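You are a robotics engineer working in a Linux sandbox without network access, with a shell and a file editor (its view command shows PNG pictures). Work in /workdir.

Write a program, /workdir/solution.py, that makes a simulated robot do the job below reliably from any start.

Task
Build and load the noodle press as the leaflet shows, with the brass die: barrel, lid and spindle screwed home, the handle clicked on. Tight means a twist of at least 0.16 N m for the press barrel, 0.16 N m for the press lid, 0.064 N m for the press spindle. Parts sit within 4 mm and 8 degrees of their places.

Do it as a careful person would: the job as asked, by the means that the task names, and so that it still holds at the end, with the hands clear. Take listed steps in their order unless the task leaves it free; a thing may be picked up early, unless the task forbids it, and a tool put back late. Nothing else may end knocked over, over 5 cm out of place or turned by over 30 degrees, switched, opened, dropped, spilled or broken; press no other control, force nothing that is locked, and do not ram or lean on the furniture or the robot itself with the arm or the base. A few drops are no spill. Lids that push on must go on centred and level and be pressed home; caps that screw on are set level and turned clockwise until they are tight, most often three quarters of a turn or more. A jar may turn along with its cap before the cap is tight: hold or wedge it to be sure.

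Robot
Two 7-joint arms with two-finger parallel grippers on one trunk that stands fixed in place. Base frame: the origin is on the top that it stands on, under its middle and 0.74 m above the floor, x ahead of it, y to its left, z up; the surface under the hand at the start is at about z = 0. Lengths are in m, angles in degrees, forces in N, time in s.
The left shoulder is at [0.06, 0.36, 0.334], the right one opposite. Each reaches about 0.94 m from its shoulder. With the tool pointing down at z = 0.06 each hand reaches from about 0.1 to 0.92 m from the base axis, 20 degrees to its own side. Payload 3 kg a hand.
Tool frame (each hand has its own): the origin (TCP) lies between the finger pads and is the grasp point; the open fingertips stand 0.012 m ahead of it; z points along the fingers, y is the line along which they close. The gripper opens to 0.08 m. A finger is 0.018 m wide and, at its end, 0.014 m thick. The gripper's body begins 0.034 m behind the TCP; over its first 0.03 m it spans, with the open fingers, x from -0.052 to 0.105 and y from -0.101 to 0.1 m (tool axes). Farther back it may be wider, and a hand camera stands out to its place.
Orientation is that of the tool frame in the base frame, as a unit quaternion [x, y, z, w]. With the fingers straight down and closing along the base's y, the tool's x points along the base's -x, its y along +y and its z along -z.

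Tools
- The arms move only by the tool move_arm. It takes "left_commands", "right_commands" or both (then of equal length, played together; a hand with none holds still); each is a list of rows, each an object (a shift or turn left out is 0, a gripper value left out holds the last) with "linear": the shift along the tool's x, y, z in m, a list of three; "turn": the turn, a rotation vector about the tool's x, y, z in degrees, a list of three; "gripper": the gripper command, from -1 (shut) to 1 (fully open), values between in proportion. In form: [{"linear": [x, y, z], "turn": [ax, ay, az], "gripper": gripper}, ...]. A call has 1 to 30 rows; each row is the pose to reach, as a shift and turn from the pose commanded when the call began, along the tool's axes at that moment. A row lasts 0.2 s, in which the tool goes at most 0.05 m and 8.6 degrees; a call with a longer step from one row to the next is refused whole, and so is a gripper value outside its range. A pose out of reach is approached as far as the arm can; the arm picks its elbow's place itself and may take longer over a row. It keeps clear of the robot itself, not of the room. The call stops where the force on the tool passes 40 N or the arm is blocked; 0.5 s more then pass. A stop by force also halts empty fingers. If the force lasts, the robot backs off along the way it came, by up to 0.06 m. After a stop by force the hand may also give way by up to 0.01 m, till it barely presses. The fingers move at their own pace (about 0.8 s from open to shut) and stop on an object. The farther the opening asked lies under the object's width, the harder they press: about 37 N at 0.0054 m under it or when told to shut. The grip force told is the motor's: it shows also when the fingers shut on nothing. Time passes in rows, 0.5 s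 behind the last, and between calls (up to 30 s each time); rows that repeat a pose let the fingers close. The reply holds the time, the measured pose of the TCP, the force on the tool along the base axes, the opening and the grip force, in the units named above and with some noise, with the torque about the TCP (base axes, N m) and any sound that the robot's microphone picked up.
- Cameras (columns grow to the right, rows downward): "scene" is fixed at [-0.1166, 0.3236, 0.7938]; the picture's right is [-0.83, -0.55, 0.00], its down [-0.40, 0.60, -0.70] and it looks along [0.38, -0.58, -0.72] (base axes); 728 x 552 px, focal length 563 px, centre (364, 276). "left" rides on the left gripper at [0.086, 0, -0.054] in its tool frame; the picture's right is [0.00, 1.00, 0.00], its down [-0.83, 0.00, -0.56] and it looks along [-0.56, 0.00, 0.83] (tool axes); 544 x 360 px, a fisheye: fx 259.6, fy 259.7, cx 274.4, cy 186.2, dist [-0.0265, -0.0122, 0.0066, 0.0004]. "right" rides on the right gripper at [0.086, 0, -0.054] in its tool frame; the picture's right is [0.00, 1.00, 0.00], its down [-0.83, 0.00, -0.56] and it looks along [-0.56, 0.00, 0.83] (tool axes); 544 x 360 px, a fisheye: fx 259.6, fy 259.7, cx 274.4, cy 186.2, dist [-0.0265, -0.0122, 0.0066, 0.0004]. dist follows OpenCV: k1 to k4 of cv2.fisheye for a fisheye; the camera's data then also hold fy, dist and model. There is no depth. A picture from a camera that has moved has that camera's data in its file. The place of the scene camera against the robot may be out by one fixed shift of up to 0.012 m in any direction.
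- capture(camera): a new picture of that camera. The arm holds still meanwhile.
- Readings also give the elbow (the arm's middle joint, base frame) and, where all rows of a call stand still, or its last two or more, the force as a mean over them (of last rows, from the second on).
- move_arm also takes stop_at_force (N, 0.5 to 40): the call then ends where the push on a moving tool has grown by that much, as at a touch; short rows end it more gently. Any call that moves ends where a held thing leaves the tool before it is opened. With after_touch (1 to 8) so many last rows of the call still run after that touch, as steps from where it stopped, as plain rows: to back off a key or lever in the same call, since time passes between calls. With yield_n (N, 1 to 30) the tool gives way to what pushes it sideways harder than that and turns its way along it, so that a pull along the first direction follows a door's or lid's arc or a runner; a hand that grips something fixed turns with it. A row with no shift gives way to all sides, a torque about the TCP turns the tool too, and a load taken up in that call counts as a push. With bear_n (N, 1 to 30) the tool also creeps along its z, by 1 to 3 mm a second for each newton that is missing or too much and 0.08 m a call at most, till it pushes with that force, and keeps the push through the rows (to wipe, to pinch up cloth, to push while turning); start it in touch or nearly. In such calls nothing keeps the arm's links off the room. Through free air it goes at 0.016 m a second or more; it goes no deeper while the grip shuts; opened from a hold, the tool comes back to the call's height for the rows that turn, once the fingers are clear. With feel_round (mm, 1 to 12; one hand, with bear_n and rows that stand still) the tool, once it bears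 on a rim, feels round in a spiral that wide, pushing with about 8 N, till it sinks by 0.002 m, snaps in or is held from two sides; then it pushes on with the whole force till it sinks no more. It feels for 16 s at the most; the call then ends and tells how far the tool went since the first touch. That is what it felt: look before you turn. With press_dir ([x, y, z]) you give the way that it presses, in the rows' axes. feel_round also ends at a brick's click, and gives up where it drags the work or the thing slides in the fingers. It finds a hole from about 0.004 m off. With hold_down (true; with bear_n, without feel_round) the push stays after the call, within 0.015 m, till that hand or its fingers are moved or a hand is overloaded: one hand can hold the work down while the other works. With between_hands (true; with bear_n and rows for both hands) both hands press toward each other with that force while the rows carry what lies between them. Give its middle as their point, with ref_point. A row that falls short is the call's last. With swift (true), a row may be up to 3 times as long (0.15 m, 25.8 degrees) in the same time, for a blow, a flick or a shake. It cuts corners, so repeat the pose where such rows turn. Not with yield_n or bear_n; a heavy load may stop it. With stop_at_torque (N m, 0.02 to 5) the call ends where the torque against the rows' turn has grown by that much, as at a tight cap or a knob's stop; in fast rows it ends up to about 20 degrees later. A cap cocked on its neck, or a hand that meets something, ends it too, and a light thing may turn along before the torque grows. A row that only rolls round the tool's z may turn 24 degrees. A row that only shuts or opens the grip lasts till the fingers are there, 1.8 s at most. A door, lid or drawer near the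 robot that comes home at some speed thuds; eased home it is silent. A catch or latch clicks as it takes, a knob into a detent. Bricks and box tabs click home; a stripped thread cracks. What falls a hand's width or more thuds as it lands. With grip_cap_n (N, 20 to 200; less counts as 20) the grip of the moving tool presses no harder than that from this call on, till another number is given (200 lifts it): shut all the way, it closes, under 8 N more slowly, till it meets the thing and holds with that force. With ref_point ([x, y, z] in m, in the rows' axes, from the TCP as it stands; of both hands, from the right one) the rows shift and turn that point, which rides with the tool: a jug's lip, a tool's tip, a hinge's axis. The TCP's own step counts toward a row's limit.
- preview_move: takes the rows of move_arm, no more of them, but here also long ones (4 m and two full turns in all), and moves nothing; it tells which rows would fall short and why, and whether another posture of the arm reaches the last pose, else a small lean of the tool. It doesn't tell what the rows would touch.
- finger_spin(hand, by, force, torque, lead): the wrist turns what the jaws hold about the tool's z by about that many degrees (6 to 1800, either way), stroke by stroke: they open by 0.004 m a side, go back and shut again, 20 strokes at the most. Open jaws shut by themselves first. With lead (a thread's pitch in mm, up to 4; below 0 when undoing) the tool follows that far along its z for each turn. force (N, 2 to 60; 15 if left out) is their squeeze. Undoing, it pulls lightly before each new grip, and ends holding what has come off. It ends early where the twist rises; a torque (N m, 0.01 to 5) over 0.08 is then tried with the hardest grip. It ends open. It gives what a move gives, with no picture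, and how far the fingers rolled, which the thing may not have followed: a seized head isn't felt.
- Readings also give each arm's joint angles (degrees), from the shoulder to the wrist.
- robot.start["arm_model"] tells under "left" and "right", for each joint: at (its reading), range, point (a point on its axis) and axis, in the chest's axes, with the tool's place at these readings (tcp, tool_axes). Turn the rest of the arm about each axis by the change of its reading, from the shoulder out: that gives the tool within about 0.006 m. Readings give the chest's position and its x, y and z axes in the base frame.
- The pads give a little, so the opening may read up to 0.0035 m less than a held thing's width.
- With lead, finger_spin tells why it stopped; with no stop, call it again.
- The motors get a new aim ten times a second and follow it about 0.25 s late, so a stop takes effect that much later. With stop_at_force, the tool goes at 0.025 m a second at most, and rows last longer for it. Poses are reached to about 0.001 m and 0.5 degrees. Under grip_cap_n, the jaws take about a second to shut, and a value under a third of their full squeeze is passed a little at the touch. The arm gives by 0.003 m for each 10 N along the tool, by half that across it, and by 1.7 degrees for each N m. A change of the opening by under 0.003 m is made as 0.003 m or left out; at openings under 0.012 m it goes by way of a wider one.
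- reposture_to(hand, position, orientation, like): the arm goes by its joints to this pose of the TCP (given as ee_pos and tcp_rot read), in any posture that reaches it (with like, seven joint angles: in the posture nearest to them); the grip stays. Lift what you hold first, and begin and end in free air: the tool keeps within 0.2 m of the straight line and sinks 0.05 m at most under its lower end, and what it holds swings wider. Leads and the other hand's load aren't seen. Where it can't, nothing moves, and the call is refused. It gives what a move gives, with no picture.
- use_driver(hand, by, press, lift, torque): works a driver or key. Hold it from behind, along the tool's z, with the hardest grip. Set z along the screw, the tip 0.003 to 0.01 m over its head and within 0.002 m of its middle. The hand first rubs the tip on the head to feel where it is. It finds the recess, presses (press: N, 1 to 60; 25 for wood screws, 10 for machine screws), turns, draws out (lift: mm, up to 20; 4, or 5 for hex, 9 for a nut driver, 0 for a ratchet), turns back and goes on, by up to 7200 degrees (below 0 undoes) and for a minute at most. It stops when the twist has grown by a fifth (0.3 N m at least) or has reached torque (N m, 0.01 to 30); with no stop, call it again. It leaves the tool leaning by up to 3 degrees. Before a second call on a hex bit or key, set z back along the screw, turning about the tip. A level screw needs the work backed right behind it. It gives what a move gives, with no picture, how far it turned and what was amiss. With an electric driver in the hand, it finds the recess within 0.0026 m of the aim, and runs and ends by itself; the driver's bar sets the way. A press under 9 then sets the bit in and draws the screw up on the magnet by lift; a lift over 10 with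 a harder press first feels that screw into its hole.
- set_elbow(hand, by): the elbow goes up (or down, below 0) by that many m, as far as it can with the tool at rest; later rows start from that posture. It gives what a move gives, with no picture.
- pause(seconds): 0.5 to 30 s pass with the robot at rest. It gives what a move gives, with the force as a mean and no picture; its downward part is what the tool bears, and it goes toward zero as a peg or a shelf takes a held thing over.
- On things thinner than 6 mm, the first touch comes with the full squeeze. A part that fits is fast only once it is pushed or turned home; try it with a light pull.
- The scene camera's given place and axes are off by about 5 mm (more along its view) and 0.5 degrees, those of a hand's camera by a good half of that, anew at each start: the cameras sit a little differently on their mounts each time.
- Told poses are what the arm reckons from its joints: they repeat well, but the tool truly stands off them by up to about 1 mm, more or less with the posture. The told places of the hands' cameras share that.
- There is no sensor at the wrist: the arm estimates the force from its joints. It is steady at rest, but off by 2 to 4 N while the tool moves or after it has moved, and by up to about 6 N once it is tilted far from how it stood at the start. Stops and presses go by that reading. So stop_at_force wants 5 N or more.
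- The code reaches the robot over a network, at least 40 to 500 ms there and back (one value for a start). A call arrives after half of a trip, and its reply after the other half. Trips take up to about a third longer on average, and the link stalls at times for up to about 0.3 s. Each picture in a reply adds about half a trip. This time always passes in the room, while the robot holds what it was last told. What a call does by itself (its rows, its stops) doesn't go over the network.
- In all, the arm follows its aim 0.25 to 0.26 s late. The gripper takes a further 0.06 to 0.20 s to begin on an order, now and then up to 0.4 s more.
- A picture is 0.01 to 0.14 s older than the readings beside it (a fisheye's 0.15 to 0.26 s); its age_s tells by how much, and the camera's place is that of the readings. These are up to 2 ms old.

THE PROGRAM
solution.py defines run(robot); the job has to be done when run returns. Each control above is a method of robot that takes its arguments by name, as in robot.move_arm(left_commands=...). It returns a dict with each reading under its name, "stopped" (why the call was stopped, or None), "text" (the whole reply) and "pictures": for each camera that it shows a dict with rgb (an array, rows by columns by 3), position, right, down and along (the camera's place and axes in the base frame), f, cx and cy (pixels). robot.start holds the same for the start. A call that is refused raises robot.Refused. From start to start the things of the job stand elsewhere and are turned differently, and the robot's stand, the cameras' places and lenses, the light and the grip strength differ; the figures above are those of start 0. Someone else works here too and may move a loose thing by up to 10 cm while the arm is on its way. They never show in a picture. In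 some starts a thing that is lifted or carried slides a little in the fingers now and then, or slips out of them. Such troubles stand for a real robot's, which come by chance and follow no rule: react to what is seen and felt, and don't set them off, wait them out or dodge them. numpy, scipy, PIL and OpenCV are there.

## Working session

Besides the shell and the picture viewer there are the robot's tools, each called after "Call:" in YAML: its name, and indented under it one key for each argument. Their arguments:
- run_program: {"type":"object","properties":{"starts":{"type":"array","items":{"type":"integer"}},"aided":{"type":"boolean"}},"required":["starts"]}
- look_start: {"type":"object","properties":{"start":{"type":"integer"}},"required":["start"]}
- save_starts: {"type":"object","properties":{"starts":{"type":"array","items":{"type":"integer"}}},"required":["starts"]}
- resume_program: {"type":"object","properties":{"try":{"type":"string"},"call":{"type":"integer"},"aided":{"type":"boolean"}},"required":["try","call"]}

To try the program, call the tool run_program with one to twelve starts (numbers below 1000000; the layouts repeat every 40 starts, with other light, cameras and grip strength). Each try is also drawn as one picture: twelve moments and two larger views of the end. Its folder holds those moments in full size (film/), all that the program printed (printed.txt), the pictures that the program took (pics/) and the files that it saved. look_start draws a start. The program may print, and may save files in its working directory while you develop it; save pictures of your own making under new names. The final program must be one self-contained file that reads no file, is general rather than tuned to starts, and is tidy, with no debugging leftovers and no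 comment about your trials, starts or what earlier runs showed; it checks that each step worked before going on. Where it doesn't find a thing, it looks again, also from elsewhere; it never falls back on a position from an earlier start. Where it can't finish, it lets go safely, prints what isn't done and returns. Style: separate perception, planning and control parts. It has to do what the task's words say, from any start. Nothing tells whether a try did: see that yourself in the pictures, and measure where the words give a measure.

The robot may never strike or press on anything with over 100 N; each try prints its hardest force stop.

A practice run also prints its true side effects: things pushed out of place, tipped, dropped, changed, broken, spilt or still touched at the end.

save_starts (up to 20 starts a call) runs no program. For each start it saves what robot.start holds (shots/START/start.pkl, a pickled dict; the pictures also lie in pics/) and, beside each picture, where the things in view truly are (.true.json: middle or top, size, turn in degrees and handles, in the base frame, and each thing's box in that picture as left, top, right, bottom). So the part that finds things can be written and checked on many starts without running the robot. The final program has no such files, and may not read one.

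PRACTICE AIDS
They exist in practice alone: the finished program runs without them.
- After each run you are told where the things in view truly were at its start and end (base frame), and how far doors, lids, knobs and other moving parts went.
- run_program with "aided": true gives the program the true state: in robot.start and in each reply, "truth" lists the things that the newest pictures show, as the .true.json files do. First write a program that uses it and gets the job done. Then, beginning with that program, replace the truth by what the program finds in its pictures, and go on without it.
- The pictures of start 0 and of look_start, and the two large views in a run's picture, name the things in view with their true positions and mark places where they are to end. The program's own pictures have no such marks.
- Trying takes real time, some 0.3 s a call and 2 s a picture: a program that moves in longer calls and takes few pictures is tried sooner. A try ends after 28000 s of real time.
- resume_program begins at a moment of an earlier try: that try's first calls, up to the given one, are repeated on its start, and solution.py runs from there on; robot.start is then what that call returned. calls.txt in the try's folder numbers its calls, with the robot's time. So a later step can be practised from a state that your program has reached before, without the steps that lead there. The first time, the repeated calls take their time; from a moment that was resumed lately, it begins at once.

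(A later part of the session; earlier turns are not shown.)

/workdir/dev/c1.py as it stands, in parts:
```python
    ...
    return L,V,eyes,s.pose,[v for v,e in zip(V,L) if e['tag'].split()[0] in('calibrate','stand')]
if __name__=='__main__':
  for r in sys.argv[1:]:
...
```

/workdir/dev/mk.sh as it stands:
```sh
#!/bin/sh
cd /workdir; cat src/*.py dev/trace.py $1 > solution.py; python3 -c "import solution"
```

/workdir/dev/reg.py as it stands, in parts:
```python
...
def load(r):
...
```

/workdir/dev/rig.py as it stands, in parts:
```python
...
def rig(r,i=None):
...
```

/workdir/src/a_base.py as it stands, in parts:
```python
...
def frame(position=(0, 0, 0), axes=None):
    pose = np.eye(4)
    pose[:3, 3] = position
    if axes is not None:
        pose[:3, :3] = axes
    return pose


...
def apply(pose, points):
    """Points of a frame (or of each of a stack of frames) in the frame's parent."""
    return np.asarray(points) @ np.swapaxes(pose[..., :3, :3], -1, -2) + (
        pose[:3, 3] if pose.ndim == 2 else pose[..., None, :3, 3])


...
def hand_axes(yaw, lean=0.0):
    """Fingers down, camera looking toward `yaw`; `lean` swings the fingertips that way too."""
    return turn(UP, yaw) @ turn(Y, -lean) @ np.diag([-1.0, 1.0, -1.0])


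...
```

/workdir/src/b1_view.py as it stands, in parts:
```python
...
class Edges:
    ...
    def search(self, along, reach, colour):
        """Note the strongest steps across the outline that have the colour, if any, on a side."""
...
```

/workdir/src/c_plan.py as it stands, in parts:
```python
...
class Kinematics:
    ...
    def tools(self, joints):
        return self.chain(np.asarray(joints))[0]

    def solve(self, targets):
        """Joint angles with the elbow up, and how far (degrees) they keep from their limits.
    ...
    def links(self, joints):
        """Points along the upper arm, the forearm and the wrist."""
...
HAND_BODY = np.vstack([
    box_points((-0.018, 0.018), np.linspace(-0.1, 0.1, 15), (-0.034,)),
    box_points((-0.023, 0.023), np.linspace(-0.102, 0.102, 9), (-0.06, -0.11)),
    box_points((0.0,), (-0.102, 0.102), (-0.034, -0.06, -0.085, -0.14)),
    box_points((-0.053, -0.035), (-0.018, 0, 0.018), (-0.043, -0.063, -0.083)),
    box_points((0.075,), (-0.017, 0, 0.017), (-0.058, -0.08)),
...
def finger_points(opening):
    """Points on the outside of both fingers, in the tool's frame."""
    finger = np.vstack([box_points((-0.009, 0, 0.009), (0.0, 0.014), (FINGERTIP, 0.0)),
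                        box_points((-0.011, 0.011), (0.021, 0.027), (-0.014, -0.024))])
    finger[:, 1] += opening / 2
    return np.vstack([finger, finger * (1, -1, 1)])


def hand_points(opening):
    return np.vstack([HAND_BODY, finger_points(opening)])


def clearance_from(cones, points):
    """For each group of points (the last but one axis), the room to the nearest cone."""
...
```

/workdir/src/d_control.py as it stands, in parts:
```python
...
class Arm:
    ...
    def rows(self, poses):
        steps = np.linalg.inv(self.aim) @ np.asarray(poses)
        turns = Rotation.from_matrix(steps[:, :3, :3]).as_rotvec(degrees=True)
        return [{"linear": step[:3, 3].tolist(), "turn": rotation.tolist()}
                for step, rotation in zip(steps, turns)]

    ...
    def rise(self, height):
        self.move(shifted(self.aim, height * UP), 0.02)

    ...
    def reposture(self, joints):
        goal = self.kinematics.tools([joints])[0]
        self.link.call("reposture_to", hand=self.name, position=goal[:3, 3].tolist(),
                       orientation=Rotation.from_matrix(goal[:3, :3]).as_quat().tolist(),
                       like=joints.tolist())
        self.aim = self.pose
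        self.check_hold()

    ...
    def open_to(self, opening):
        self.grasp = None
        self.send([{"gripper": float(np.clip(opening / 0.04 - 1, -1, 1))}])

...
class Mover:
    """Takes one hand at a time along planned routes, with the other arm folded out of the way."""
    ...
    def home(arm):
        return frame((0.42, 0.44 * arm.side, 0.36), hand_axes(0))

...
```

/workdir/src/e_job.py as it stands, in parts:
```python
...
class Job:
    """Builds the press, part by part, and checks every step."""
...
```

Call:
run_program:
  starts: [11]
  aided: true

```text
start 11: the program ran to its end; ended at 51 s after 151 calls; force stops 0; side effects: none; picture: runs/042_start11/film.png
truly, at the start (base frame, m): brass vermicelli die middle [0.324, -0.09, 0.007], turned 17.0 degrees; rice dough roll middle [0.294, 0.38, 0.034], turned 98.0 degrees; press piston middle [0.175, 0.058, 0.012], turned -28.0 degrees; press barrel middle [0.36, 0.194, 0.027], turned -33.0 degrees; press lid middle [0.125, -0.077, 0.019], turned 109.0 degrees; press spindle middle [0.426, -0.134, 0.056], turned -92.0 degrees; press handle middle [0.116, -0.2, 0.012], turned -162.0 degrees; leaflet middle [0.606, 0.031, 0.133], turned -86.0 degrees; spindle block middle [0.426, -0.134, 0.015], turned 88.0 degrees; steel ribbon die middle [0.26, 0.28, 0.007], turned -90.0 degrees
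truly, at the end (base frame, m): brass vermicelli die middle [0.324, -0.09, 0.007], turned 17.0 degrees; rice dough roll middle [0.294, 0.38, 0.034], turned 98.0 degrees; press piston middle [0.175, 0.058, 0.012], turned -28.0 degrees; press barrel middle [0.36, 0.194, 0.027], turned -33.0 degrees; press lid middle [0.125, -0.077, 0.019], turned 109.0 degrees; press spindle middle [0.426, -0.134, 0.056], turned -92.0 degrees; press handle middle [0.116, -0.2, 0.012], turned -162.0 degrees; spindle block middle [0.426, -0.134, 0.015], turned 88.0 degrees; leaflet middle [0.606, 0.031, 0.133], turned -86.0 degrees
ody; short by 0.005 m and 1.0 degrees; no clear posture reaches the last pose from here; it does with the tool turned by [-11.0, 11.0, 0.0] deg
0.11 0.06 -90 m 22 row 18, 19, 20, 21, 22, 23, 24, 25, 26, 27, 28, 29, 30 (row 18: the arm would meet the robot's body; short by 0.017 m and 5.0 degrees; another posture of the arm reaches the last pose)
0.11 0.06 -135 m 41 row 15, 16, 17, 18, 19, 20, 21, 22, 23, 24, 25, 26, 27, 28, 29, 30 (row 15: the arm would meet the robot's body; short by 0.019 m and 7.0 degrees; another posture of the arm reaches the last pose)
0.05 0.1 0 m 28 row 19, 20, 21, 22, 23, 24, 25, 26, 27, 28, 29, 30 (row 19: the arm would meet the robot's body; short by 0.019 m and 0.0 degrees; no clear posture reaches the last pose from here; it does with the tool turned by [-11.0, 11.0, 0.0]
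0.05 0.1 45 m 45 row 18, 19, 20, 21, 22, 23, 24, 25, 26, 27, 28, 29, 30 (row 18: the arm would meet the robot's body; short by 0.01 m and 1.0 degrees; no clear posture reaches the last pose from here; it does with the tool turned by [-11.0, 11.0, 0
0.05 0.1 90 m 45 row 19, 20, 21, 22, 23, 24, 25, 26, 27, 28, 29, 30 (row 19: the arm would meet the robot's body; short by 0.019 m and 4.0 degrees; no clear posture reaches the last pose from here; it does with the tool turned by [-11.0, 11.0, 0.0]
0.05 0.1 135 m 45 row 19, 20, 21, 22, 23, 24, 25, 26, 27, 28, 29, 30 (row 19: the arm would meet the robot's body; short by 0.019 m and 6.0 degrees; no clear posture reaches the last pose from here; it does with the tool turned by [-15.0, 0.0, 0.0] 
0.05 0.1 180 m 45 row 19, 20, 21, 22, 23, 24, 25, 26, 27, 28, 29, 30 (row 19: the arm would meet the robot's body; short by 0.019 m and 9.0 degrees; no clear posture reaches the last pose from here; it does with the tool turned by [-15.0, 0.0, 0.0] 
0.05 0.1 -45 m -1 row 17, 18, 19, 20, 21, 22, 23, 24, 25, 26, 27, 28, 29, 30 (row 17: the arm would meet the robot's body; short by 0.01 m and 1.0 degrees; no clear posture reaches the last pose from here; it does with the tool turned by [-21.0, 21.
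0.05 0.1 -90 m 30 row 15, 16, 17, 18, 19, 20, 21, 22, 23, 24, 25, 26, 27, 28, 29, 30 (row 15: the arm would meet the robot's body; short by 0.013 m and 3.0 degrees; another posture of the arm reaches the last pose)
0.05 0.1 -135 m 45 row 13, 14, 15, 16, 17, 18, 19, 20, 21, 22, 23, 24, 25, 26, 27, 28, 29, 30 (row 13: the arm would meet the robot's body; short by 0.005 m and 2.0 degrees; another posture of the arm reaches the last pose)
```

```bash
cd /workdir; sed -E 's/row [0-9, ]+ \(row/(row/; s/the arm would meet/meet/; s/ \(1 is at the shoulder\)//; s/another posture of the arm reaches the last pose/OTHER/; s/no clear posture reaches the last pose from here/NONE/; s/it does with the tool turned by/turn/' runs/042_start11/printed.txt | cut -c1-150 | head -125
```

```text
0.032 -0.11 0 m -1 (row 10: joint 2, 4 at its end; short by 0.017 m and 0.0 degrees; NONE; it do
0.032 -0.11 45 m -1 (row 10: joint 2, 4 at its end; short by 0.017 m and 2.0 degrees; OTHER)
0.032 -0.11 90 m -1 (row 10: joint 2, 4 at its end; short by 0.017 m and 5.0 degrees; OTHER)
0.032 -0.11 135 m -1 (row 10: joint 2, 4 at its end; short by 0.017 m and 7.0 degrees; OTHER)
0.032 -0.11 180 m -1 (row 10: joint 2, 4 at its end; short by 0.017 m and 10.0 degrees; NONE; it d
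0.032 -0.11 -45 m -1 (row 10: joint 2, 4 at its end; short by 0.017 m and 2.0 degrees; OTHER)
0.032 -0.11 -90 m -1 (row 10: joint 2, 4 at its end; short by 0.017 m and 5.0 degrees; NONE; it do
0.032 -0.11 -135 m -1 (row 10: joint 2, 4 at its end; short by 0.017 m and 7.0 degrees; OTHER)
0.032 -0.15 0 m -1 (row 8: joint 2, 4 at its end; short by 0.012 m and 0.0 degrees; OTHER)
0.032 -0.15 45 m -1 (row 8: joint 2, 4 at its end; short by 0.012 m and 2.0 degrees; OTHER)
0.032 -0.15 90 m -1 (row 8: joint 2, 4 at its end; short by 0.012 m and 3.0 degrees; OTHER)
0.032 -0.15 135 m -1 (row 8: joint 2, 4 at its end; short by 0.012 m and 5.0 degrees; OTHER)
0.032 -0.15 180 m -1 (row 8: joint 2, 4 at its end; short by 0.012 m and 7.0 degrees; OTHER)
0.032 -0.15 -45 m -1 (row 8: joint 2, 4 at its end; short by 0.012 m and 2.0 degrees; OTHER)
0.032 -0.15 -90 m -1 (row 8: joint 2, 4 at its end; short by 0.012 m and 3.0 degrees; OTHER)
0.032 -0.15 -135 m -1 (row 8: joint 2, 4 at its end; short by 0.012 m and 5.0 degrees; OTHER)
0.032 -0.19 0 m -1 (row 7: joint 2, 4 at its end; short by 0.009 m and 0.0 degrees; no clear posture reaches the last pose from her
0.032 -0.19 45 m -1 (row 7: joint 2, 4 at its end; short by 0.009 m and 1.0 degrees; no clear posture reaches the last pose from her
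0.032 -0.19 90 m -1 (row 7: joint 2, 4 at its end; short by 0.009 m and 2.0 degrees; no clear posture reaches the last pose from her
0.032 -0.19 135 m -1 (row 7: joint 2, 4 at its end; short by 0.009 m and 3.0 degrees; no clear posture reaches the last pose from her
0.032 -0.19 180 m -1 (row 7: joint 2, 4 at its end; short by 0.009 m and 5.0 degrees; no clear posture reaches the last pose from her
0.032 -0.19 -45 m -1 (row 7: joint 2, 4 at its end; short by 0.009 m and 1.0 degrees; no clear posture reaches the last pose from her
0.032 -0.19 -90 m -1 (row 7: joint 2, 4 at its end; short by 0.009 m and 2.0 degrees; another posture of the arm reaches the last pos
0.032 -0.19 -135 m -1 (row 7: joint 2, 4 at its end; short by 0.009 m and 3.0 degrees; no clear posture reaches the last pose from her
0.08 -0.08 0 m 4 (row 23: meet the robot's body; short by 0.007 m and 0.0 degrees; OTHER)
0.08 -0.08 45 m 4 (row 23: meet the robot's body; short by 0.007 m and 0.0 degrees; NONE; turn [0.0, 30.0, 0.0] degrees about the bas
0.08 -0.08 90 m 4 (row 23: meet the robot's body; short by 0.007 m and 0.0 degrees; OTHER)
0.08 -0.08 135 m 4 (row 24: meet the robot's body; short by 0.014 m and 0.0 degrees; OTHER)
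0.08 -0.08 180 m 4 (row 20: joint 7 at its end; short by 0.004 m and 96.0 degrees; OTHER)
0.08 -0.08 -45 m -1 (row 22: meet the robot's body; short by 0.007 m and 0.0 degrees; NONE; turn [11.0, 11.0, 0.0] degrees abou
0.08 -0.08 -90 m 4 (row 20: joint 7 at its end; short by 0.011 m and 3.0 degrees; OTHER)
0.08 -0.08 -135 m 4 (row 15: joint 2, 4, 7 at its end; short by 0.005 m and 2.0 degrees; NONE; it does with the tool 
0.08 -0.12 0 m -1 (row 11: joint 2, 4 at its end; short by 0.008 m and 0.0 degrees; OTHER)
0.08 -0.12 45 m -1 (row 11: joint 2, 4 at its end; short by 0.008 m and 1.0 degrees; OTHER)
0.08 -0.12 90 m -1 (row 11: joint 2, 4 at its end; short by 0.008 m and 2.0 degrees; OTHER)
0.08 -0.12 135 m -1 (row 11: joint 2, 4 at its end; short by 0.008 m and 3.0 degrees; OTHER)
0.08 -0.12 180 m -1 (row 11: joint 2, 4 at its end; short by 0.008 m and 5.0 degrees; OTHER)
0.08 -0.12 -45 m -1 (row 11: joint 2, 4 at its end; short by 0.008 m and 1.0 degrees; OTHER)
0.08 -0.12 -90 m -1 (row 11: joint 2, 4 at its end; short by 0.008 m and 2.0 degrees; OTHER)
0.08 -0.12 -135 m -1 (row 11: joint 2, 4 at its end; short by 0.008 m and 3.0 degrees; OTHER)
0.08 -0.16 0 m -1 (row 9: joint 2, 4 at its end; short by 0.011 m and 0.0 degrees; NONE; it 
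0.08 -0.16 45 m -1 (row 9: joint 2, 4 at its end; short by 0.011 m and 2.0 degrees; OTHER)
0.08 -0.16 90 m -1 (row 9: joint 2, 4 at its end; short by 0.011 m and 3.0 degrees; NONE; it 
0.08 -0.16 135 m -1 (row 9: joint 2, 4 at its end; short by 0.011 m and 5.0 degrees; OTHER)
0.08 -0.16 180 m -1 (row 9: joint 2, 4 at its end; short by 0.01 m and 7.0 degrees; NONE; it d
0.08 -0.16 -45 m -1 (row 9: joint 2, 4 at its end; short by 0.011 m and 2.0 degrees; OTHER)
0.08 -0.16 -90 m -1 (row 9: joint 2, 4 at its end; short by 0.011 m and 3.0 degrees; OTHER)
0.08 -0.16 -135 m -1 (row 9: joint 2, 4 at its end; short by 0.011 m and 5.0 degrees; OTHER)
0.08 -0.2 0 m -1 (row 8: joint 2, 4 at its end; short by 0.012 m and 0.0 degrees; NONE)
0.08 -0.2 45 m -1 (row 8: joint 2, 4 at its end; short by 0.012 m and 2.0 degrees; NONE; 
0.08 -0.2 90 m -1 (row 8: joint 2, 4 at its end; short by 0.012 m and 4.0 degrees; NONE)
0.08 -0.2 135 m -1 (row 8: joint 2, 4 at its end; short by 0.012 m and 5.0 degrees; NONE; 
0.08 -0.2 180 m -1 (row 8: joint 2, 4 at its end; short by 0.011 m and 7.0 degrees; NONE)
0.08 -0.2 -45 m -1 (row 8: joint 2, 4 at its end; short by 0.012 m and 2.0 degrees; NONE; 
0.08 -0.2 -90 m -1 (row 8: joint 2, 4 at its end; short by 0.012 m and 4.0 degrees; OTHER)
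0.08 -0.2 -135 m -1 (row 8: joint 2, 4 at its end; short by 0.012 m and 5.0 degrees; OTHER)
0.13 -0.08 0 m 8 (row 28: meet the robot's body; short by 0.011 m and 0.0 degrees; OTHER)
0.13 -0.08 45 m 8 (row 28: meet the robot's body; short by 0.005 m and 0.0 degrees; OTHER)
0.13 -0.08 90 m 8 (row 29: meet the robot's body; short by 0.013 m and 0.0 degrees; OTHER)
0.13 -0.08 135 m 8 (row 29: meet the robot's body; short by 0.007 m and 0.0 degrees; OTHER)
0.13 -0.08 180 m 8 (row 20: joint 2, 7 at its end; short by 0.004 m and 84.0 degrees; OTHER)
0.13 -0.08 -45 m -1 (row 27: meet the robot's body; short by 0.005 m and 0.0 degrees; OTHER)
0.13 -0.08 -90 m 8 (row 26: meet the robot's body; short by 0.004 m and 0.0 degrees; OTHER)
0.13 -0.08 -135 m 8 (row 16: joint 2, 7 at its end; short by 0.005 m and 3.0 degrees; OTHER)
0.13 -0.12 0 m -1 (row 16: joint 2, 4 at its end; short by 0.012 m and 0.0 degrees; OTHER)
0.13 -0.12 45 m -1 (row 16: joint 2, 4 at its end; short by 0.012 m and 2.0 degrees; OTHER)
0.13 -0.12 90 m -1 (row 16: joint 2, 4 at its end; short by 0.012 m and 5.0 degrees; OTHER)
0.13 -0.12 135 m -1 (row 16: joint 2, 4 at its end; short by 0.012 m and 7.0 degrees; OTHER)
0.13 -0.12 180 m -1 (row 16: joint 2, 4 at its end; short by 0.009 m and 7.0 degrees; OTHER)
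0.13 -0.12 -45 m -1 (row 16: joint 2, 4 at its end; short by 0.012 m and 2.0 degrees; OTHER)
0.13 -0.12 -90 m -1 (row 16: joint 2, 4 at its end; short by 0.012 m and 5.0 degrees; OTHER)
0.13 -0.12 -135 m -1 (row 16: joint 2, 4 at its end; short by 0.012 m and 7.0 degrees; OTHER)
0.13 -0.16 0 m -1 (row 11: joint 2, 4 at its end; short by 0.009 m and 0.0 degrees; OTHER)
0.13 -0.16 45 m -1 (row 11: joint 2, 4 at its end; short by 0.009 m and 2.0 degrees; OTHER)
0.13 -0.16 90 m -1 (row 11: joint 2, 4 at its end; short by 0.007 m and 2.0 degrees; OTHER)
0.13 -0.16 135 m -1 (row 11: joint 2, 4 at its end; short by 0.007 m and 3.0 degrees; OTHER)
0.13 -0.16 180 m -1 (row 11: joint 2, 4 at its end; short by 0.007 m and 5.0 degrees; OTHER)
0.13 -0.16 -45 m -1 (row 11: joint 2, 4 at its end; short by 0.009 m and 2.0 degrees; OTHER)
0.13 -0.16 -90 m -1 (row 11: joint 2, 4 at its end; short by 0.007 m and 2.0 degrees; OTHER)
0.13 -0.16 -135 m -1 (row 11: joint 2, 4 at its end; short by 0.007 m and 3.0 degrees; OTHER)
0.13 -0.2 0 m -1 (row 9: joint 2, 4 at its end; short by 0.005 m and 0.0 degrees; NONE; it 
0.13 -0.2 45 m -1 (row 8: meet the robot's body; short by 0.007 m and 1.0 degrees; NONE; it does w
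0.13 -0.2 90 m -1 (row 9: joint 2, 4 at its end; short by 0.005 m and 2.0 degrees; NONE; it 
0.13 -0.2 135 m -1 (row 9: joint 2, 4 at its end; short by 0.005 m and 3.0 degrees; NONE; it 
0.13 -0.2 180 m -1 (row 9: joint 2, 4 at its end; short by 0.004 m and 2.0 degrees; NONE; it 
0.13 -0.2 -45 m -1 (row 9: joint 2, 4 at its end; short by 0.005 m and 1.0 degrees; NONE; it 
0.13 -0.2 -90 m -1 (row 9: joint 2, 4 at its end; short by 0.005 m and 2.0 degrees; OTHER)
0.13 -0.2 -135 m -1 (row 9: joint 2, 4 at its end; short by 0.005 m and 3.0 degrees; OTHER)
0.18 -0.2 0 m -1 (row 12: joint 2, 4 at its end; short by 0.01 m and 0.0 degrees; OTHER)
0.18 -0.2 45 m -1 (row 12: joint 2, 4 at its end; short by 0.01 m and 2.0 degrees; NONE; it does with t
0.18 -0.2 90 m -1 (row 12: joint 2, 4 at its end; short by 0.01 m and 5.0 degrees; OTHER)
0.18 -0.2 135 m -1 (row 12: joint 2, 4 at its end; short by 0.01 m and 7.0 degrees; NONE; it does with t
0.18 -0.2 180 m -1 (row 12: joint 2, 4 at its end; short by 0.01 m and 10.0 degrees; OTHER)
0.18 -0.2 -45 m -1 (row 12: joint 2, 4 at its end; short by 0.01 m and 2.0 degrees; NONE; it does with t
0.18 -0.2 -90 m -1 (row 12: joint 2, 4 at its end; short by 0.01 m and 5.0 degrees; OTHER)
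0.18 -0.2 -135 m -1 (row 12: joint 2, 4 at its end; short by 0.01 m and 7.0 degrees; OTHER)
0.18 -0.25 0 m -1 (row 10: joint 2, 4 at its end; short by 0.01 m and 0.0 degrees; NONE; it doe
0.18 -0.25 45 m -1 (row 10: joint 2, 4 at its end; short by 0.01 m and 2.0 degrees; NONE)
0.18 -0.25 90 m -1 (row 10: joint 2, 4 at its end; short by 0.01 m and 5.0 degrees; NONE; it doe
0.18 -0.25 135 m -1 (row 10: joint 2, 4 at its end; short by 0.01 m and 7.0 degrees; NONE)
0.18 -0.25 180 m -1 (row 10: joint 2, 4 at its end; short by 0.01 m and 9.0 degrees; OTHER)
0.18 -0.25 -45 m -1 (row 10: joint 2, 4 at its end; short by 0.01 m and 2.0 degrees; NONE)
0.18 -0.25 -90 m -1 (row 10: joint 2, 4 at its end; short by 0.01 m and 5.0 degrees; NONE; it doe
0.18 -0.25 -135 m -1 (row 10: joint 2, 4 at its end; short by 0.01 m and 7.0 degrees; OTHER)
0.2 -0.33 0 m -1 (row 8: meet the robot's body; short by 0.01 m and 0.0 degrees; NONE)
0.2 -0.33 45 m -1 (row 8: meet the robot's body; short by 0.01 m and 2.0 degrees; NONE; it does wi
0.2 -0.33 90 m -1 (row 9: joint 2, 4 at its end; short by 0.011 m and 5.0 degrees; NONE)
0.2 -0.33 135 m -1 (row 9: joint 2, 4 at its end; short by 0.011 m and 7.0 degrees; NONE)
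0.2 -0.33 180 m -1 (row 9: joint 2, 4 at its end; short by 0.011 m and 9.0 degrees; NONE; it 
0.2 -0.33 -45 m -1 (row 9: joint 2, 4 at its end; short by 0.011 m and 2.0 degrees; NONE)
0.2 -0.33 -90 m -1 (row 9: joint 2, 4 at its end; short by 0.011 m and 5.0 degrees; NONE)
0.2 -0.33 -135 m -1 (row 9: joint 2, 4 at its end; short by 0.011 m and 7.0 degrees; NONE; it 
0.24 -0.36 0 m -1 (row 10: joint 2, 4 at its end; short by 0.011 m and 0.0 degrees; NONE; it do
0.24 -0.36 45 m -1 (row 10: joint 2, 4 at its end; short by 0.011 m and 2.0 degrees; OTHER)
0.24 -0.36 90 m -1 (row 10: joint 2, 4 at its end; short by 0.01 m and 4.0 degrees; NONE; it doe
0.24 -0.36 135 m -1 (row 10: joint 2, 4 at its end; short by 0.01 m and 6.0 degrees; OTHER)
0.24 -0.36 180 m -1 (row 10: meet the robot's body; short by 0.01 m and 9.0 degrees; OTHER)
0.24 -0.36 -45 m -1 (row 10: joint 2, 4 at its end; short by 0.011 m and 2.0 degrees; OTHER)
0.24 -0.36 -90 m -1 (row 10: joint 2, 4 at its end; short by 0.01 m and 4.0 degrees; NONE; it doe
0.24 -0.36 -135 m -1 (row 10: joint 2, 4 at its end; short by 0.01 m and 6.0 degrees; OTHER)
0.11 0.12 0 m 35 every row is in reach
0.11 0.12 45 m 48 every row is in reach
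0.11 0.12 90 m 48 every row is in reach
0.11 0.12 135 m 48 every row is in reach
0.11 0.12 180 m 48 (row 20: meet the robot's body; short by 0.007 m and 125.0 degrees; OTHER)
```

```bash
cd /workdir; cat > dev/x_probe.py <<'E'

def run(robot):
    import re
    J=_J['job']=Job(robot); L,R=J.arms; rng=np.random.default_rng(1)
    for a in J.arms: a.open_to(.06); a.rise(max(.36-a.aim[2,3],0))
    L.reposture(L.kinematics.solve(Mover.home(L)[None])[0][0]); L.reposture(L.PARKED)
    out=[]
    for batch in range(3):
      R.reposture(R.kinematics.solve(frame([(.36,-.1,.2),(.36,.1,.2),(.36,-.3,.25)][batch],hand_axes([30,50,0][batch]))[None])[0][0])
      n=0
      while n<(300,400,150)[batch]:
        if batch==0: p=(rng.uniform(-.02,.16),rng.uniform(-.14,.1),rng.choice([.02,.02,.06,.1,.2,.3]))
        elif batch==1: p=(rng.uniform(-.02,.25),rng.uniform(.05,.36),rng.choice([.02,.02,.06,.1,.2,.3,.4]))
        else: p=(rng.uniform(.05,.3),rng.uniform(-.45,-.15),rng.choice([.02,.02,.06,.1]))
        yaw=rng.uniform(-180,180); lean=rng.choice([0,0,15,30,45,60,-15,-30,-45,-60])
        g=frame(p,hand_axes(yaw,lean)); first=R.joints; (last,),m=R.kinematics.solve(g[None])
        if m[0]<3: continue
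        n+=1
        qs=first+(1-np.linspace(1,0,31)[1:,None]**1.6)*(last-first)
        way=R.kinematics.tools(qs)
        r=robot.preview_move(right_commands=R.rows(way))['text']
        out.append(dict(way=way,qs=qs,text=r,q0=first,left=L.joints))
    pickle.dump(out,open('prev.pkl','wb')); print(len(out))
E
dev/mk.sh dev/x_probe.py
```

```text
(no output)
```

Call:
run_program:
  starts: [11]
  aided: true

```text
start 11: the program ran to its end; ended at 239 s after 859 calls; force stops 0; side effects: none; picture: runs/043_start11/film.png
truly, at the start (base frame, m): brass vermicelli die middle [0.324, -0.09, 0.007], turned 17.0 degrees; rice dough roll middle [0.294, 0.38, 0.034], turned 98.0 degrees; press piston middle [0.175, 0.058, 0.012], turned -28.0 degrees; press barrel middle [0.36, 0.194, 0.027], turned -33.0 degrees; press lid middle [0.125, -0.077, 0.019], turned 109.0 degrees; press spindle middle [0.426, -0.134, 0.056], turned -92.0 degrees; press handle middle [0.116, -0.2, 0.012], turned -162.0 degrees; leaflet middle [0.606, 0.031, 0.133], turned -86.0 degrees; spindle block middle [0.426, -0.134, 0.015], turned 88.0 degrees; steel ribbon die middle [0.26, 0.28, 0.007], turned -90.0 degrees
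truly, at the end (base frame, m): brass vermicelli die middle [0.324, -0.09, 0.007], turned 17.0 degrees; rice dough roll middle [0.294, 0.38, 0.034], turned 98.0 degrees; press piston middle [0.175, 0.058, 0.012], turned -28.0 degrees; press barrel middle [0.36, 0.194, 0.027], turned -33.0 degrees; press lid middle [0.125, -0.077, 0.019], turned 109.0 degrees; press spindle middle [0.426, -0.134, 0.056], turned -92.0 degrees; press handle middle [0.116, -0.2, 0.012], turned -162.0 degrees; spindle block middle [0.426, -0.134, 0.015], turned 88.0 degrees; leaflet middle [0.606, 0.031, 0.133], turned -86.0 degrees
850
```

```bash
cd /workdir; cat > dev/r2.py <<'E'
from rig import *
import re,collections
D=pickle.load(open('runs/043_start11/prev.pkl','rb'))
sc,P=rig('041:11'); arm=P.arms[1]; K=arm.kinematics
print(collections.Counter(re.sub(r'.*\(row \d+: ([^;]*);.*',r'\1',d['text'].replace('\n',' ')) for d in D))
print(D[0]['left'])
rows=[]
for d in D:
    m=re.search(r'\(row (\d+): ([^;]*); short by ([\d.]+) m and ([\d.]+) deg',d['text'])
    d['row']=int(m[1]) if m else None; d['why']=m[2] if m else None; d['short']=(float(m[3]),float(m[4])) if m else None
pts=hand_points(.06)
def feats(tools,qs):
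    H=apply(tools,HAND_BODY); F=apply(tools,finger_points(.06)); Lk=K.links(qs)
    f={}
    for nm,c in (('mast',sc.fixed[:2]),('bar',sc.fixed[2:3]),('colL',sc.fixed[3:4]),('colR',sc.fixed[4:5])):
        f['hand-'+nm]=clearance_from(c,H); f['fing-'+nm]=clearance_from(c,F)
        f['wrist-'+nm]=clearance_from(c,Lk[:,7:])
        if nm!='colR': f['fore-'+nm]=clearance_from(c,Lk[:,3:7])
    return f
if __name__=='__main__':
    for why in ("the arm would meet the robot's body","the arm would meet the other arm"):
        print(why); out=[]
        for d in D:
            if d['why']==why and d['row']>1 and d['short'][1]<12:
                i=d['row']-2; f=feats(d['way'][i:i+2],d['qs'][i:i+2]); k=sorted(f,key=lambda k:f[k][1]-(0.06 if k[0]=='w' or k[1]=='o' else 0))[:3]
                out.append((k[0],f[k[0]][1],' '.join('%s %.3f>%.3f'%(n,*f[n]) for n in k),d['way'][i+1][:3,3].round(2),d['short']))
        out.sort(key=lambda o:o[:2])
        for k,g in __import__('itertools').groupby(out,key=lambda o:o[0]):
            g=list(g); print(k,len(g),np.percentile([o[1] for o in g],[0,10,50,90,100]).round(3))
            for o in g[-4:]: print('    ',o[2:])
    ok=collections.defaultdict(list)
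    for d in D:
        n=(d['row']-1) if d['row'] else 30
        if n:
            for k,v in feats(d['way'][:n],d['qs'][:n]).items(): ok[k].append(v.min())
    for k,v in ok.items(): print('reached',k,np.percentile(v,[0,1,3,10]).round(3))
E
python3 dev/r2.py
```

```text
Counter({'every row is in reach': 369, "the arm would meet the robot's body": 301, 'the arm would meet the other arm': 150, 'joint 4 at its end (1 is at the shoulder)': 11, 'joint 7 at its end (1 is at the shoulder)': 7, 'joint 2, 4 at its end (1 is at the shoulder)': 5, 'joint 1, 7 at its end (1 is at the shoulder)': 3, 'joint 2, 7 at its end (1 is at the shoulder)': 3, 'joint 4, 7 at its end (1 is at the shoulder)': 1})
[ -0.1 -29.8 -90.  110.  -29.9  70.1 -45.2]
the arm would meet the robot's body
fing-bar 7 [-0.032 -0.031 -0.027 -0.02  -0.018]
     ('fing-bar -0.024>-0.027 hand-bar -0.006>-0.011 fing-mast -0.005>-0.008', array([ 0.03, -0.06,  0.1 ]), (0.009, 2.0))
     ('fing-bar -0.021>-0.023 fing-mast -0.010>-0.017 hand-mast -0.001>-0.007', array([ 0.05, -0.  ,  0.11]), (0.012, 2.0))
     ('fing-bar -0.018>-0.022 fing-mast -0.006>-0.010 hand-bar -0.000>-0.001', array([ 0.03, -0.06,  0.1 ]), (0.007, 4.0))
     ('fing-bar -0.015>-0.018 hand-mast -0.005>-0.012 fing-mast 0.005>-0.005', array([0.08, 0.01, 0.12]), (0.012, 2.0))
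fing-colL 3 [-0.006 -0.005 -0.004 -0.003 -0.003]
     ('fing-colL 0.002>-0.006 hand-colL 0.026>0.019 wrist-colL 0.152>0.147', array([0.17, 0.3 , 0.12]), (0.008, 3.0))
     ('fing-colL 0.007>-0.004 hand-colL 0.014>0.003 fore-mast 0.121>0.115', array([0.17, 0.29, 0.14]), (0.005, 1.0))
     ('fing-colL 0.010>-0.003 hand-colL 0.014>0.003 fore-mast 0.127>0.122', array([0.12, 0.25, 0.12]), (0.003, 1.0))
fing-colR 6 [-0.014 -0.011 -0.007 -0.006 -0.006]
     ('fing-colR -0.004>-0.008 hand-colR -0.002>-0.004 wrist-mast 0.200>0.200', array([ 0.16, -0.41,  0.06]), (0.005, 1.0))
     ('fing-colR -0.000>-0.007 hand-colR 0.009>0.006 wrist-colR 0.138>0.136', array([ 0.19, -0.31,  0.03]), (0.005, 1.0))
     ('fing-colR 0.004>-0.006 hand-colR 0.002>-0.005 wrist-mast 0.200>0.200', array([ 0.18, -0.29,  0.05]), (0.007, 1.0))
     ('fing-colR -0.002>-0.006 hand-colR -0.003>-0.004 wrist-mast 0.200>0.200', array([ 0.18, -0.28,  0.1 ]), (0.008, 6.0))
fing-mast 4 [-0.03  -0.03  -0.029 -0.028 -0.027]
     ('fing-mast -0.026>-0.030 hand-mast -0.025>-0.026 wrist-mast 0.048>0.040', array([0.03, 0.02, 0.2 ]), (0.01, 3.0))
     ('fing-mast -0.023>-0.029 hand-mast -0.029>-0.029 wrist-mast 0.057>0.050', array([ 0.06, -0.02,  0.2 ]), (0.008, 1.0))
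     ('fing-mast -0.029>-0.028 wrist-mast 0.038>0.036 hand-mast -0.019>-0.021', array([0.  , 0.04, 0.2 ]), (0.004, 2.0))
     ('fing-mast -0.018>-0.027 wrist-mast 0.044>0.033 hand-mast -0.020>-0.026', array([0.06, 0.  , 0.2 ]), (0.014, 3.0))
fore-mast 19 [-0.015 -0.006  0.018  0.043  0.051]
     ('fore-mast 0.042>0.038 fing-bar -0.008>-0.008 fing-mast -0.000>-0.006', array([0.  , 0.04, 0.06]), (0.008, 1.0))
     ('fore-mast 0.050>0.042 hand-colL -0.004>-0.012 wrist-mast 0.082>0.074', array([0.08, 0.17, 0.05]), (0.01, 3.0))
     ('fore-mast 0.059>0.048 hand-colL 0.004>-0.010 wrist-mast 0.085>0.072', array([0.13, 0.19, 0.06]), (0.006, 3.0))
     ('fore-mast 0.057>0.051 hand-colL -0.000>-0.005 fing-colL 0.013>0.013', array([0.1 , 0.22, 0.05]), (0.006, 0.0))
hand-bar 25 [-0.031 -0.028 -0.023 -0.01  -0.006]
     ('hand-bar -0.010>-0.011 fing-bar -0.006>-0.002 fing-mast 0.007>0.002', array([0.09, 0.03, 0.04]), (0.007, 2.0))
     ('hand-bar -0.007>-0.010 fore-mast 0.061>0.058 hand-mast 0.006>0.003', array([0.03, 0.14, 0.03]), (0.003, 1.0))
     ('hand-bar -0.010>-0.009 fing-bar -0.006>-0.002 fing-mast 0.013>0.004', array([ 0.1 , -0.02,  0.04]), (0.004, 1.0))
     ('hand-bar -0.004>-0.006 hand-mast 0.017>-0.005 fing-bar 0.016>0.016', array([ 0.1 , -0.06,  0.05]), (0.004, 3.0))
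hand-colL 50 [-0.05  -0.025 -0.015 -0.009 -0.004]
     ('hand-colL 0.000>-0.008 fing-colL 0.022>0.018 fore-mast 0.085>0.079', array([0.14, 0.25, 0.1 ]), (0.004, 1.0))
     ('hand-colL -0.001>-0.007 fing-colL 0.045>0.039 wrist-colL 0.109>0.104', array([0.26, 0.33, 0.04]), (0.011, 1.0))
     ('hand-colL -0.000>-0.005 fing-colL 0.005>-0.001 wrist-bar 0.121>0.118', array([0.12, 0.26, 0.01]), (0.004, 1.0))
     ('hand-colL 0.001>-0.004 wrist-colL 0.065>0.062 fing-colL 0.025>0.020', array([0.2 , 0.26, 0.02]), (0.005, 2.0))
hand-colR 21 [-0.021 -0.019 -0.01  -0.003  0.098]
     ('hand-colR -0.001>-0.005 fing-colR 0.042>0.038 wrist-colR 0.115>0.113', array([ 0.21, -0.22,  0.03]), (0.004, 2.0))
     ('hand-colR -0.002>-0.003 hand-bar 0.020>0.021 hand-mast 0.023>0.023', array([ 0.12, -0.16,  0.02]), (0.004, 2.0))
     ('hand-colR -0.000>-0.003 fing-colR 0.045>0.042 wrist-colR 0.105>0.103', array([ 0.22, -0.23,  0.02]), (0.006, 2.0))
     ('hand-colR 0.102>0.098 wrist-mast 0.200>0.200 fore-mast 0.200>0.200', array([ 0.29, -0.43,  0.04]), (0.0, 5.0))
hand-mast 18 [-0.032 -0.03  -0.026 -0.02  -0.013]
     ('hand-mast -0.020>-0.022 hand-bar -0.017>-0.020 wrist-mast 0.087>0.077', array([ 0.11, -0.03,  0.06]), (0.007, 1.0))
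     ('hand-mast -0.027>-0.021 wrist-mast 0.058>0.041 fore-mast 0.076>0.063', array([ 0.11, -0.05,  0.12]), (0.006, 2.0))
     ('hand-mast -0.009>-0.017 hand-bar -0.013>-0.014 wrist-mast 0.061>0.052', array([0.09, 0.08, 0.05]), (0.011, 3.0))
     ('hand-mast -0.019>-0.013 fing-mast -0.015>-0.011 wrist-mast 0.060>0.060', array([ 0.05, -0.04,  0.29]), (0.009, 1.0))
wrist-bar 1 [0.005 0.005 0.005 0.005 0.005]
     ('wrist-bar 0.006>0.005 wrist-mast 0.029>0.027 hand-bar -0.005>-0.006', array([ 0.12, -0.19,  0.02]), (0.004, 2.0))
wrist-colL 6 [0.016 0.018 0.029 0.047 0.049]
     ('wrist-colL 0.043>0.025 hand-colL -0.002>-0.028 fing-colL 0.022>-0.000', array([0.16, 0.24, 0.1 ]), (0.017, 8.0))
     ('wrist-colL 0.039>0.034 hand-colL -0.016>-0.021 fing-colL 0.029>0.023', array([0.18, 0.29, 0.11]), (0.005, 2.0))
     ('wrist-colL 0.052>0.046 hand-colL -0.004>-0.009 fing-colL 0.027>0.019', array([0.18, 0.27, 0.07]), (0.01, 4.0))
     ('wrist-colL 0.058>0.049 hand-colL 0.005>-0.004 fore-mast 0.099>0.094', array([0.18, 0.26, 0.06]), (0.004, 1.0))
wrist-mast 50 [-0.03  -0.011  0.013  0.035  0.049]
     ('wrist-mast 0.053>0.040 hand-bar -0.009>-0.013 hand-mast 0.008>0.001', array([ 0.12, -0.  ,  0.02]), (0.007, 2.0))
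     ('wrist-mast 0.050>0.041 hand-mast -0.023>-0.019 fore-mast 0.076>0.069', array([ 0.06, -0.09,  0.27]), (0.005, 1.0))
     ('wrist-mast 0.049>0.044 fore-mast 0.051>0.044 hand-mast -0.007>-0.011', array([0.13, 0.06, 0.2 ]), (0.008, 3.0))
     ('wrist-mast 0.050>0.049 fing-colR -0.002>-0.004 hand-colR 0.007>0.003', array([ 0.12, -0.23,  0.06]), (0.004, 3.0))
the arm would meet the other arm
fing-colL 3 [-0.013 -0.012 -0.008  0.012  0.017]
     ('fing-colL -0.007>-0.013 hand-colL 0.015>0.016 fore-mast 0.152>0.150', array([0.14, 0.29, 0.39]), (0.01, 3.0))
     ('fing-colL -0.003>-0.008 hand-colL 0.006>0.003 fore-mast 0.104>0.100', array([0.09, 0.23, 0.19]), (0.01, 3.0))
     ('fing-colL 0.021>0.017 fore-mast 0.086>0.080 hand-colL 0.032>0.027', array([0.15, 0.24, 0.29]), (0.004, 1.0))
fore-mast 11 [0.026 0.035 0.066 0.08  0.082]
     ('fore-mast 0.077>0.067 wrist-colL 0.091>0.080 hand-mast 0.027>0.024', array([0.1 , 0.03, 0.19]), (0.012, 3.0))
     ('fore-mast 0.079>0.072 wrist-colL 0.103>0.095 hand-mast 0.041>0.035', array([0.14, 0.08, 0.12]), (0.004, 1.0))
     ('fore-mast 0.085>0.080 fing-colL 0.028>0.025 hand-colL 0.038>0.033', array([0.15, 0.23, 0.36]), (0.011, 2.0))
     ('fore-mast 0.097>0.082 wrist-colL 0.095>0.086 hand-bar 0.058>0.042', array([0.19, 0.11, 0.1 ]), (0.009, 3.0))
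hand-colL 72 [-0.06  -0.045 -0.017  0.008  0.035]
     ('hand-colL 0.016>0.015 fore-mast 0.098>0.096 hand-mast 0.052>0.051', array([0.08, 0.15, 0.3 ]), (0.006, 2.0))
     ('hand-colL 0.029>0.025 fore-mast 0.098>0.087 wrist-mast 0.124>0.111', array([0.16, 0.16, 0.31]), (0.02, 1.0))
     ('hand-colL 0.030>0.026 fore-mast 0.115>0.107 fing-colL 0.061>0.052', array([0.19, 0.21, 0.31]), (0.011, 2.0))
     ('hand-colL 0.041>0.035 fore-mast 0.118>0.112 fing-colL 0.065>0.058', array([0.17, 0.19, 0.27]), (0.004, 1.0))
wrist-colL 51 [0.008 0.018 0.039 0.064 0.075]
     ('wrist-colL 0.079>0.067 hand-colL 0.029>0.027 fore-mast 0.103>0.096', array([0.16, 0.13, 0.25]), (0.007, 1.0))
     ('wrist-colL 0.087>0.074 fore-mast 0.101>0.087 hand-colL 0.051>0.039', array([0.2 , 0.14, 0.14]), (0.013, 6.0))
     ('wrist-colL 0.085>0.075 fore-mast 0.089>0.078 hand-colL 0.050>0.040', array([0.14, 0.11, 0.11]), (0.009, 2.0))
     ('wrist-colL 0.085>0.075 fore-mast 0.093>0.079 hand-bar 0.058>0.044', array([0.19, 0.11, 0.09]), (0.017, 6.0))
reached hand-mast [-0.034 -0.032 -0.03  -0.017]
reached fing-mast [-0.033 -0.016 -0.002  0.021]
reached wrist-mast [-0.031 -0.008  0.011  0.038]
reached fore-mast [-0.014  0.012  0.038  0.068]
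reached hand-bar [-0.032 -0.026 -0.022 -0.002]
reached fing-bar [-0.03  -0.019 -0.003  0.021]
reached wrist-bar [0.006 0.083 0.112 0.167]
reached fore-bar [0.061 0.2   0.2   0.2  ]
reached hand-colL [-0.043 -0.035 -0.024 -0.006]
reached fing-colL [-0.026 -0.001  0.006  0.03 ]
reached wrist-colL [0.023 0.034 0.045 0.073]
reached fore-colL [0.106 0.137 0.2   0.2  ]
reached hand-colR [-0.011 -0.007 -0.     0.049]
reached fing-colR [-0.008  0.002  0.033  0.083]
reached wrist-colR [0.068 0.089 0.107 0.121]
```

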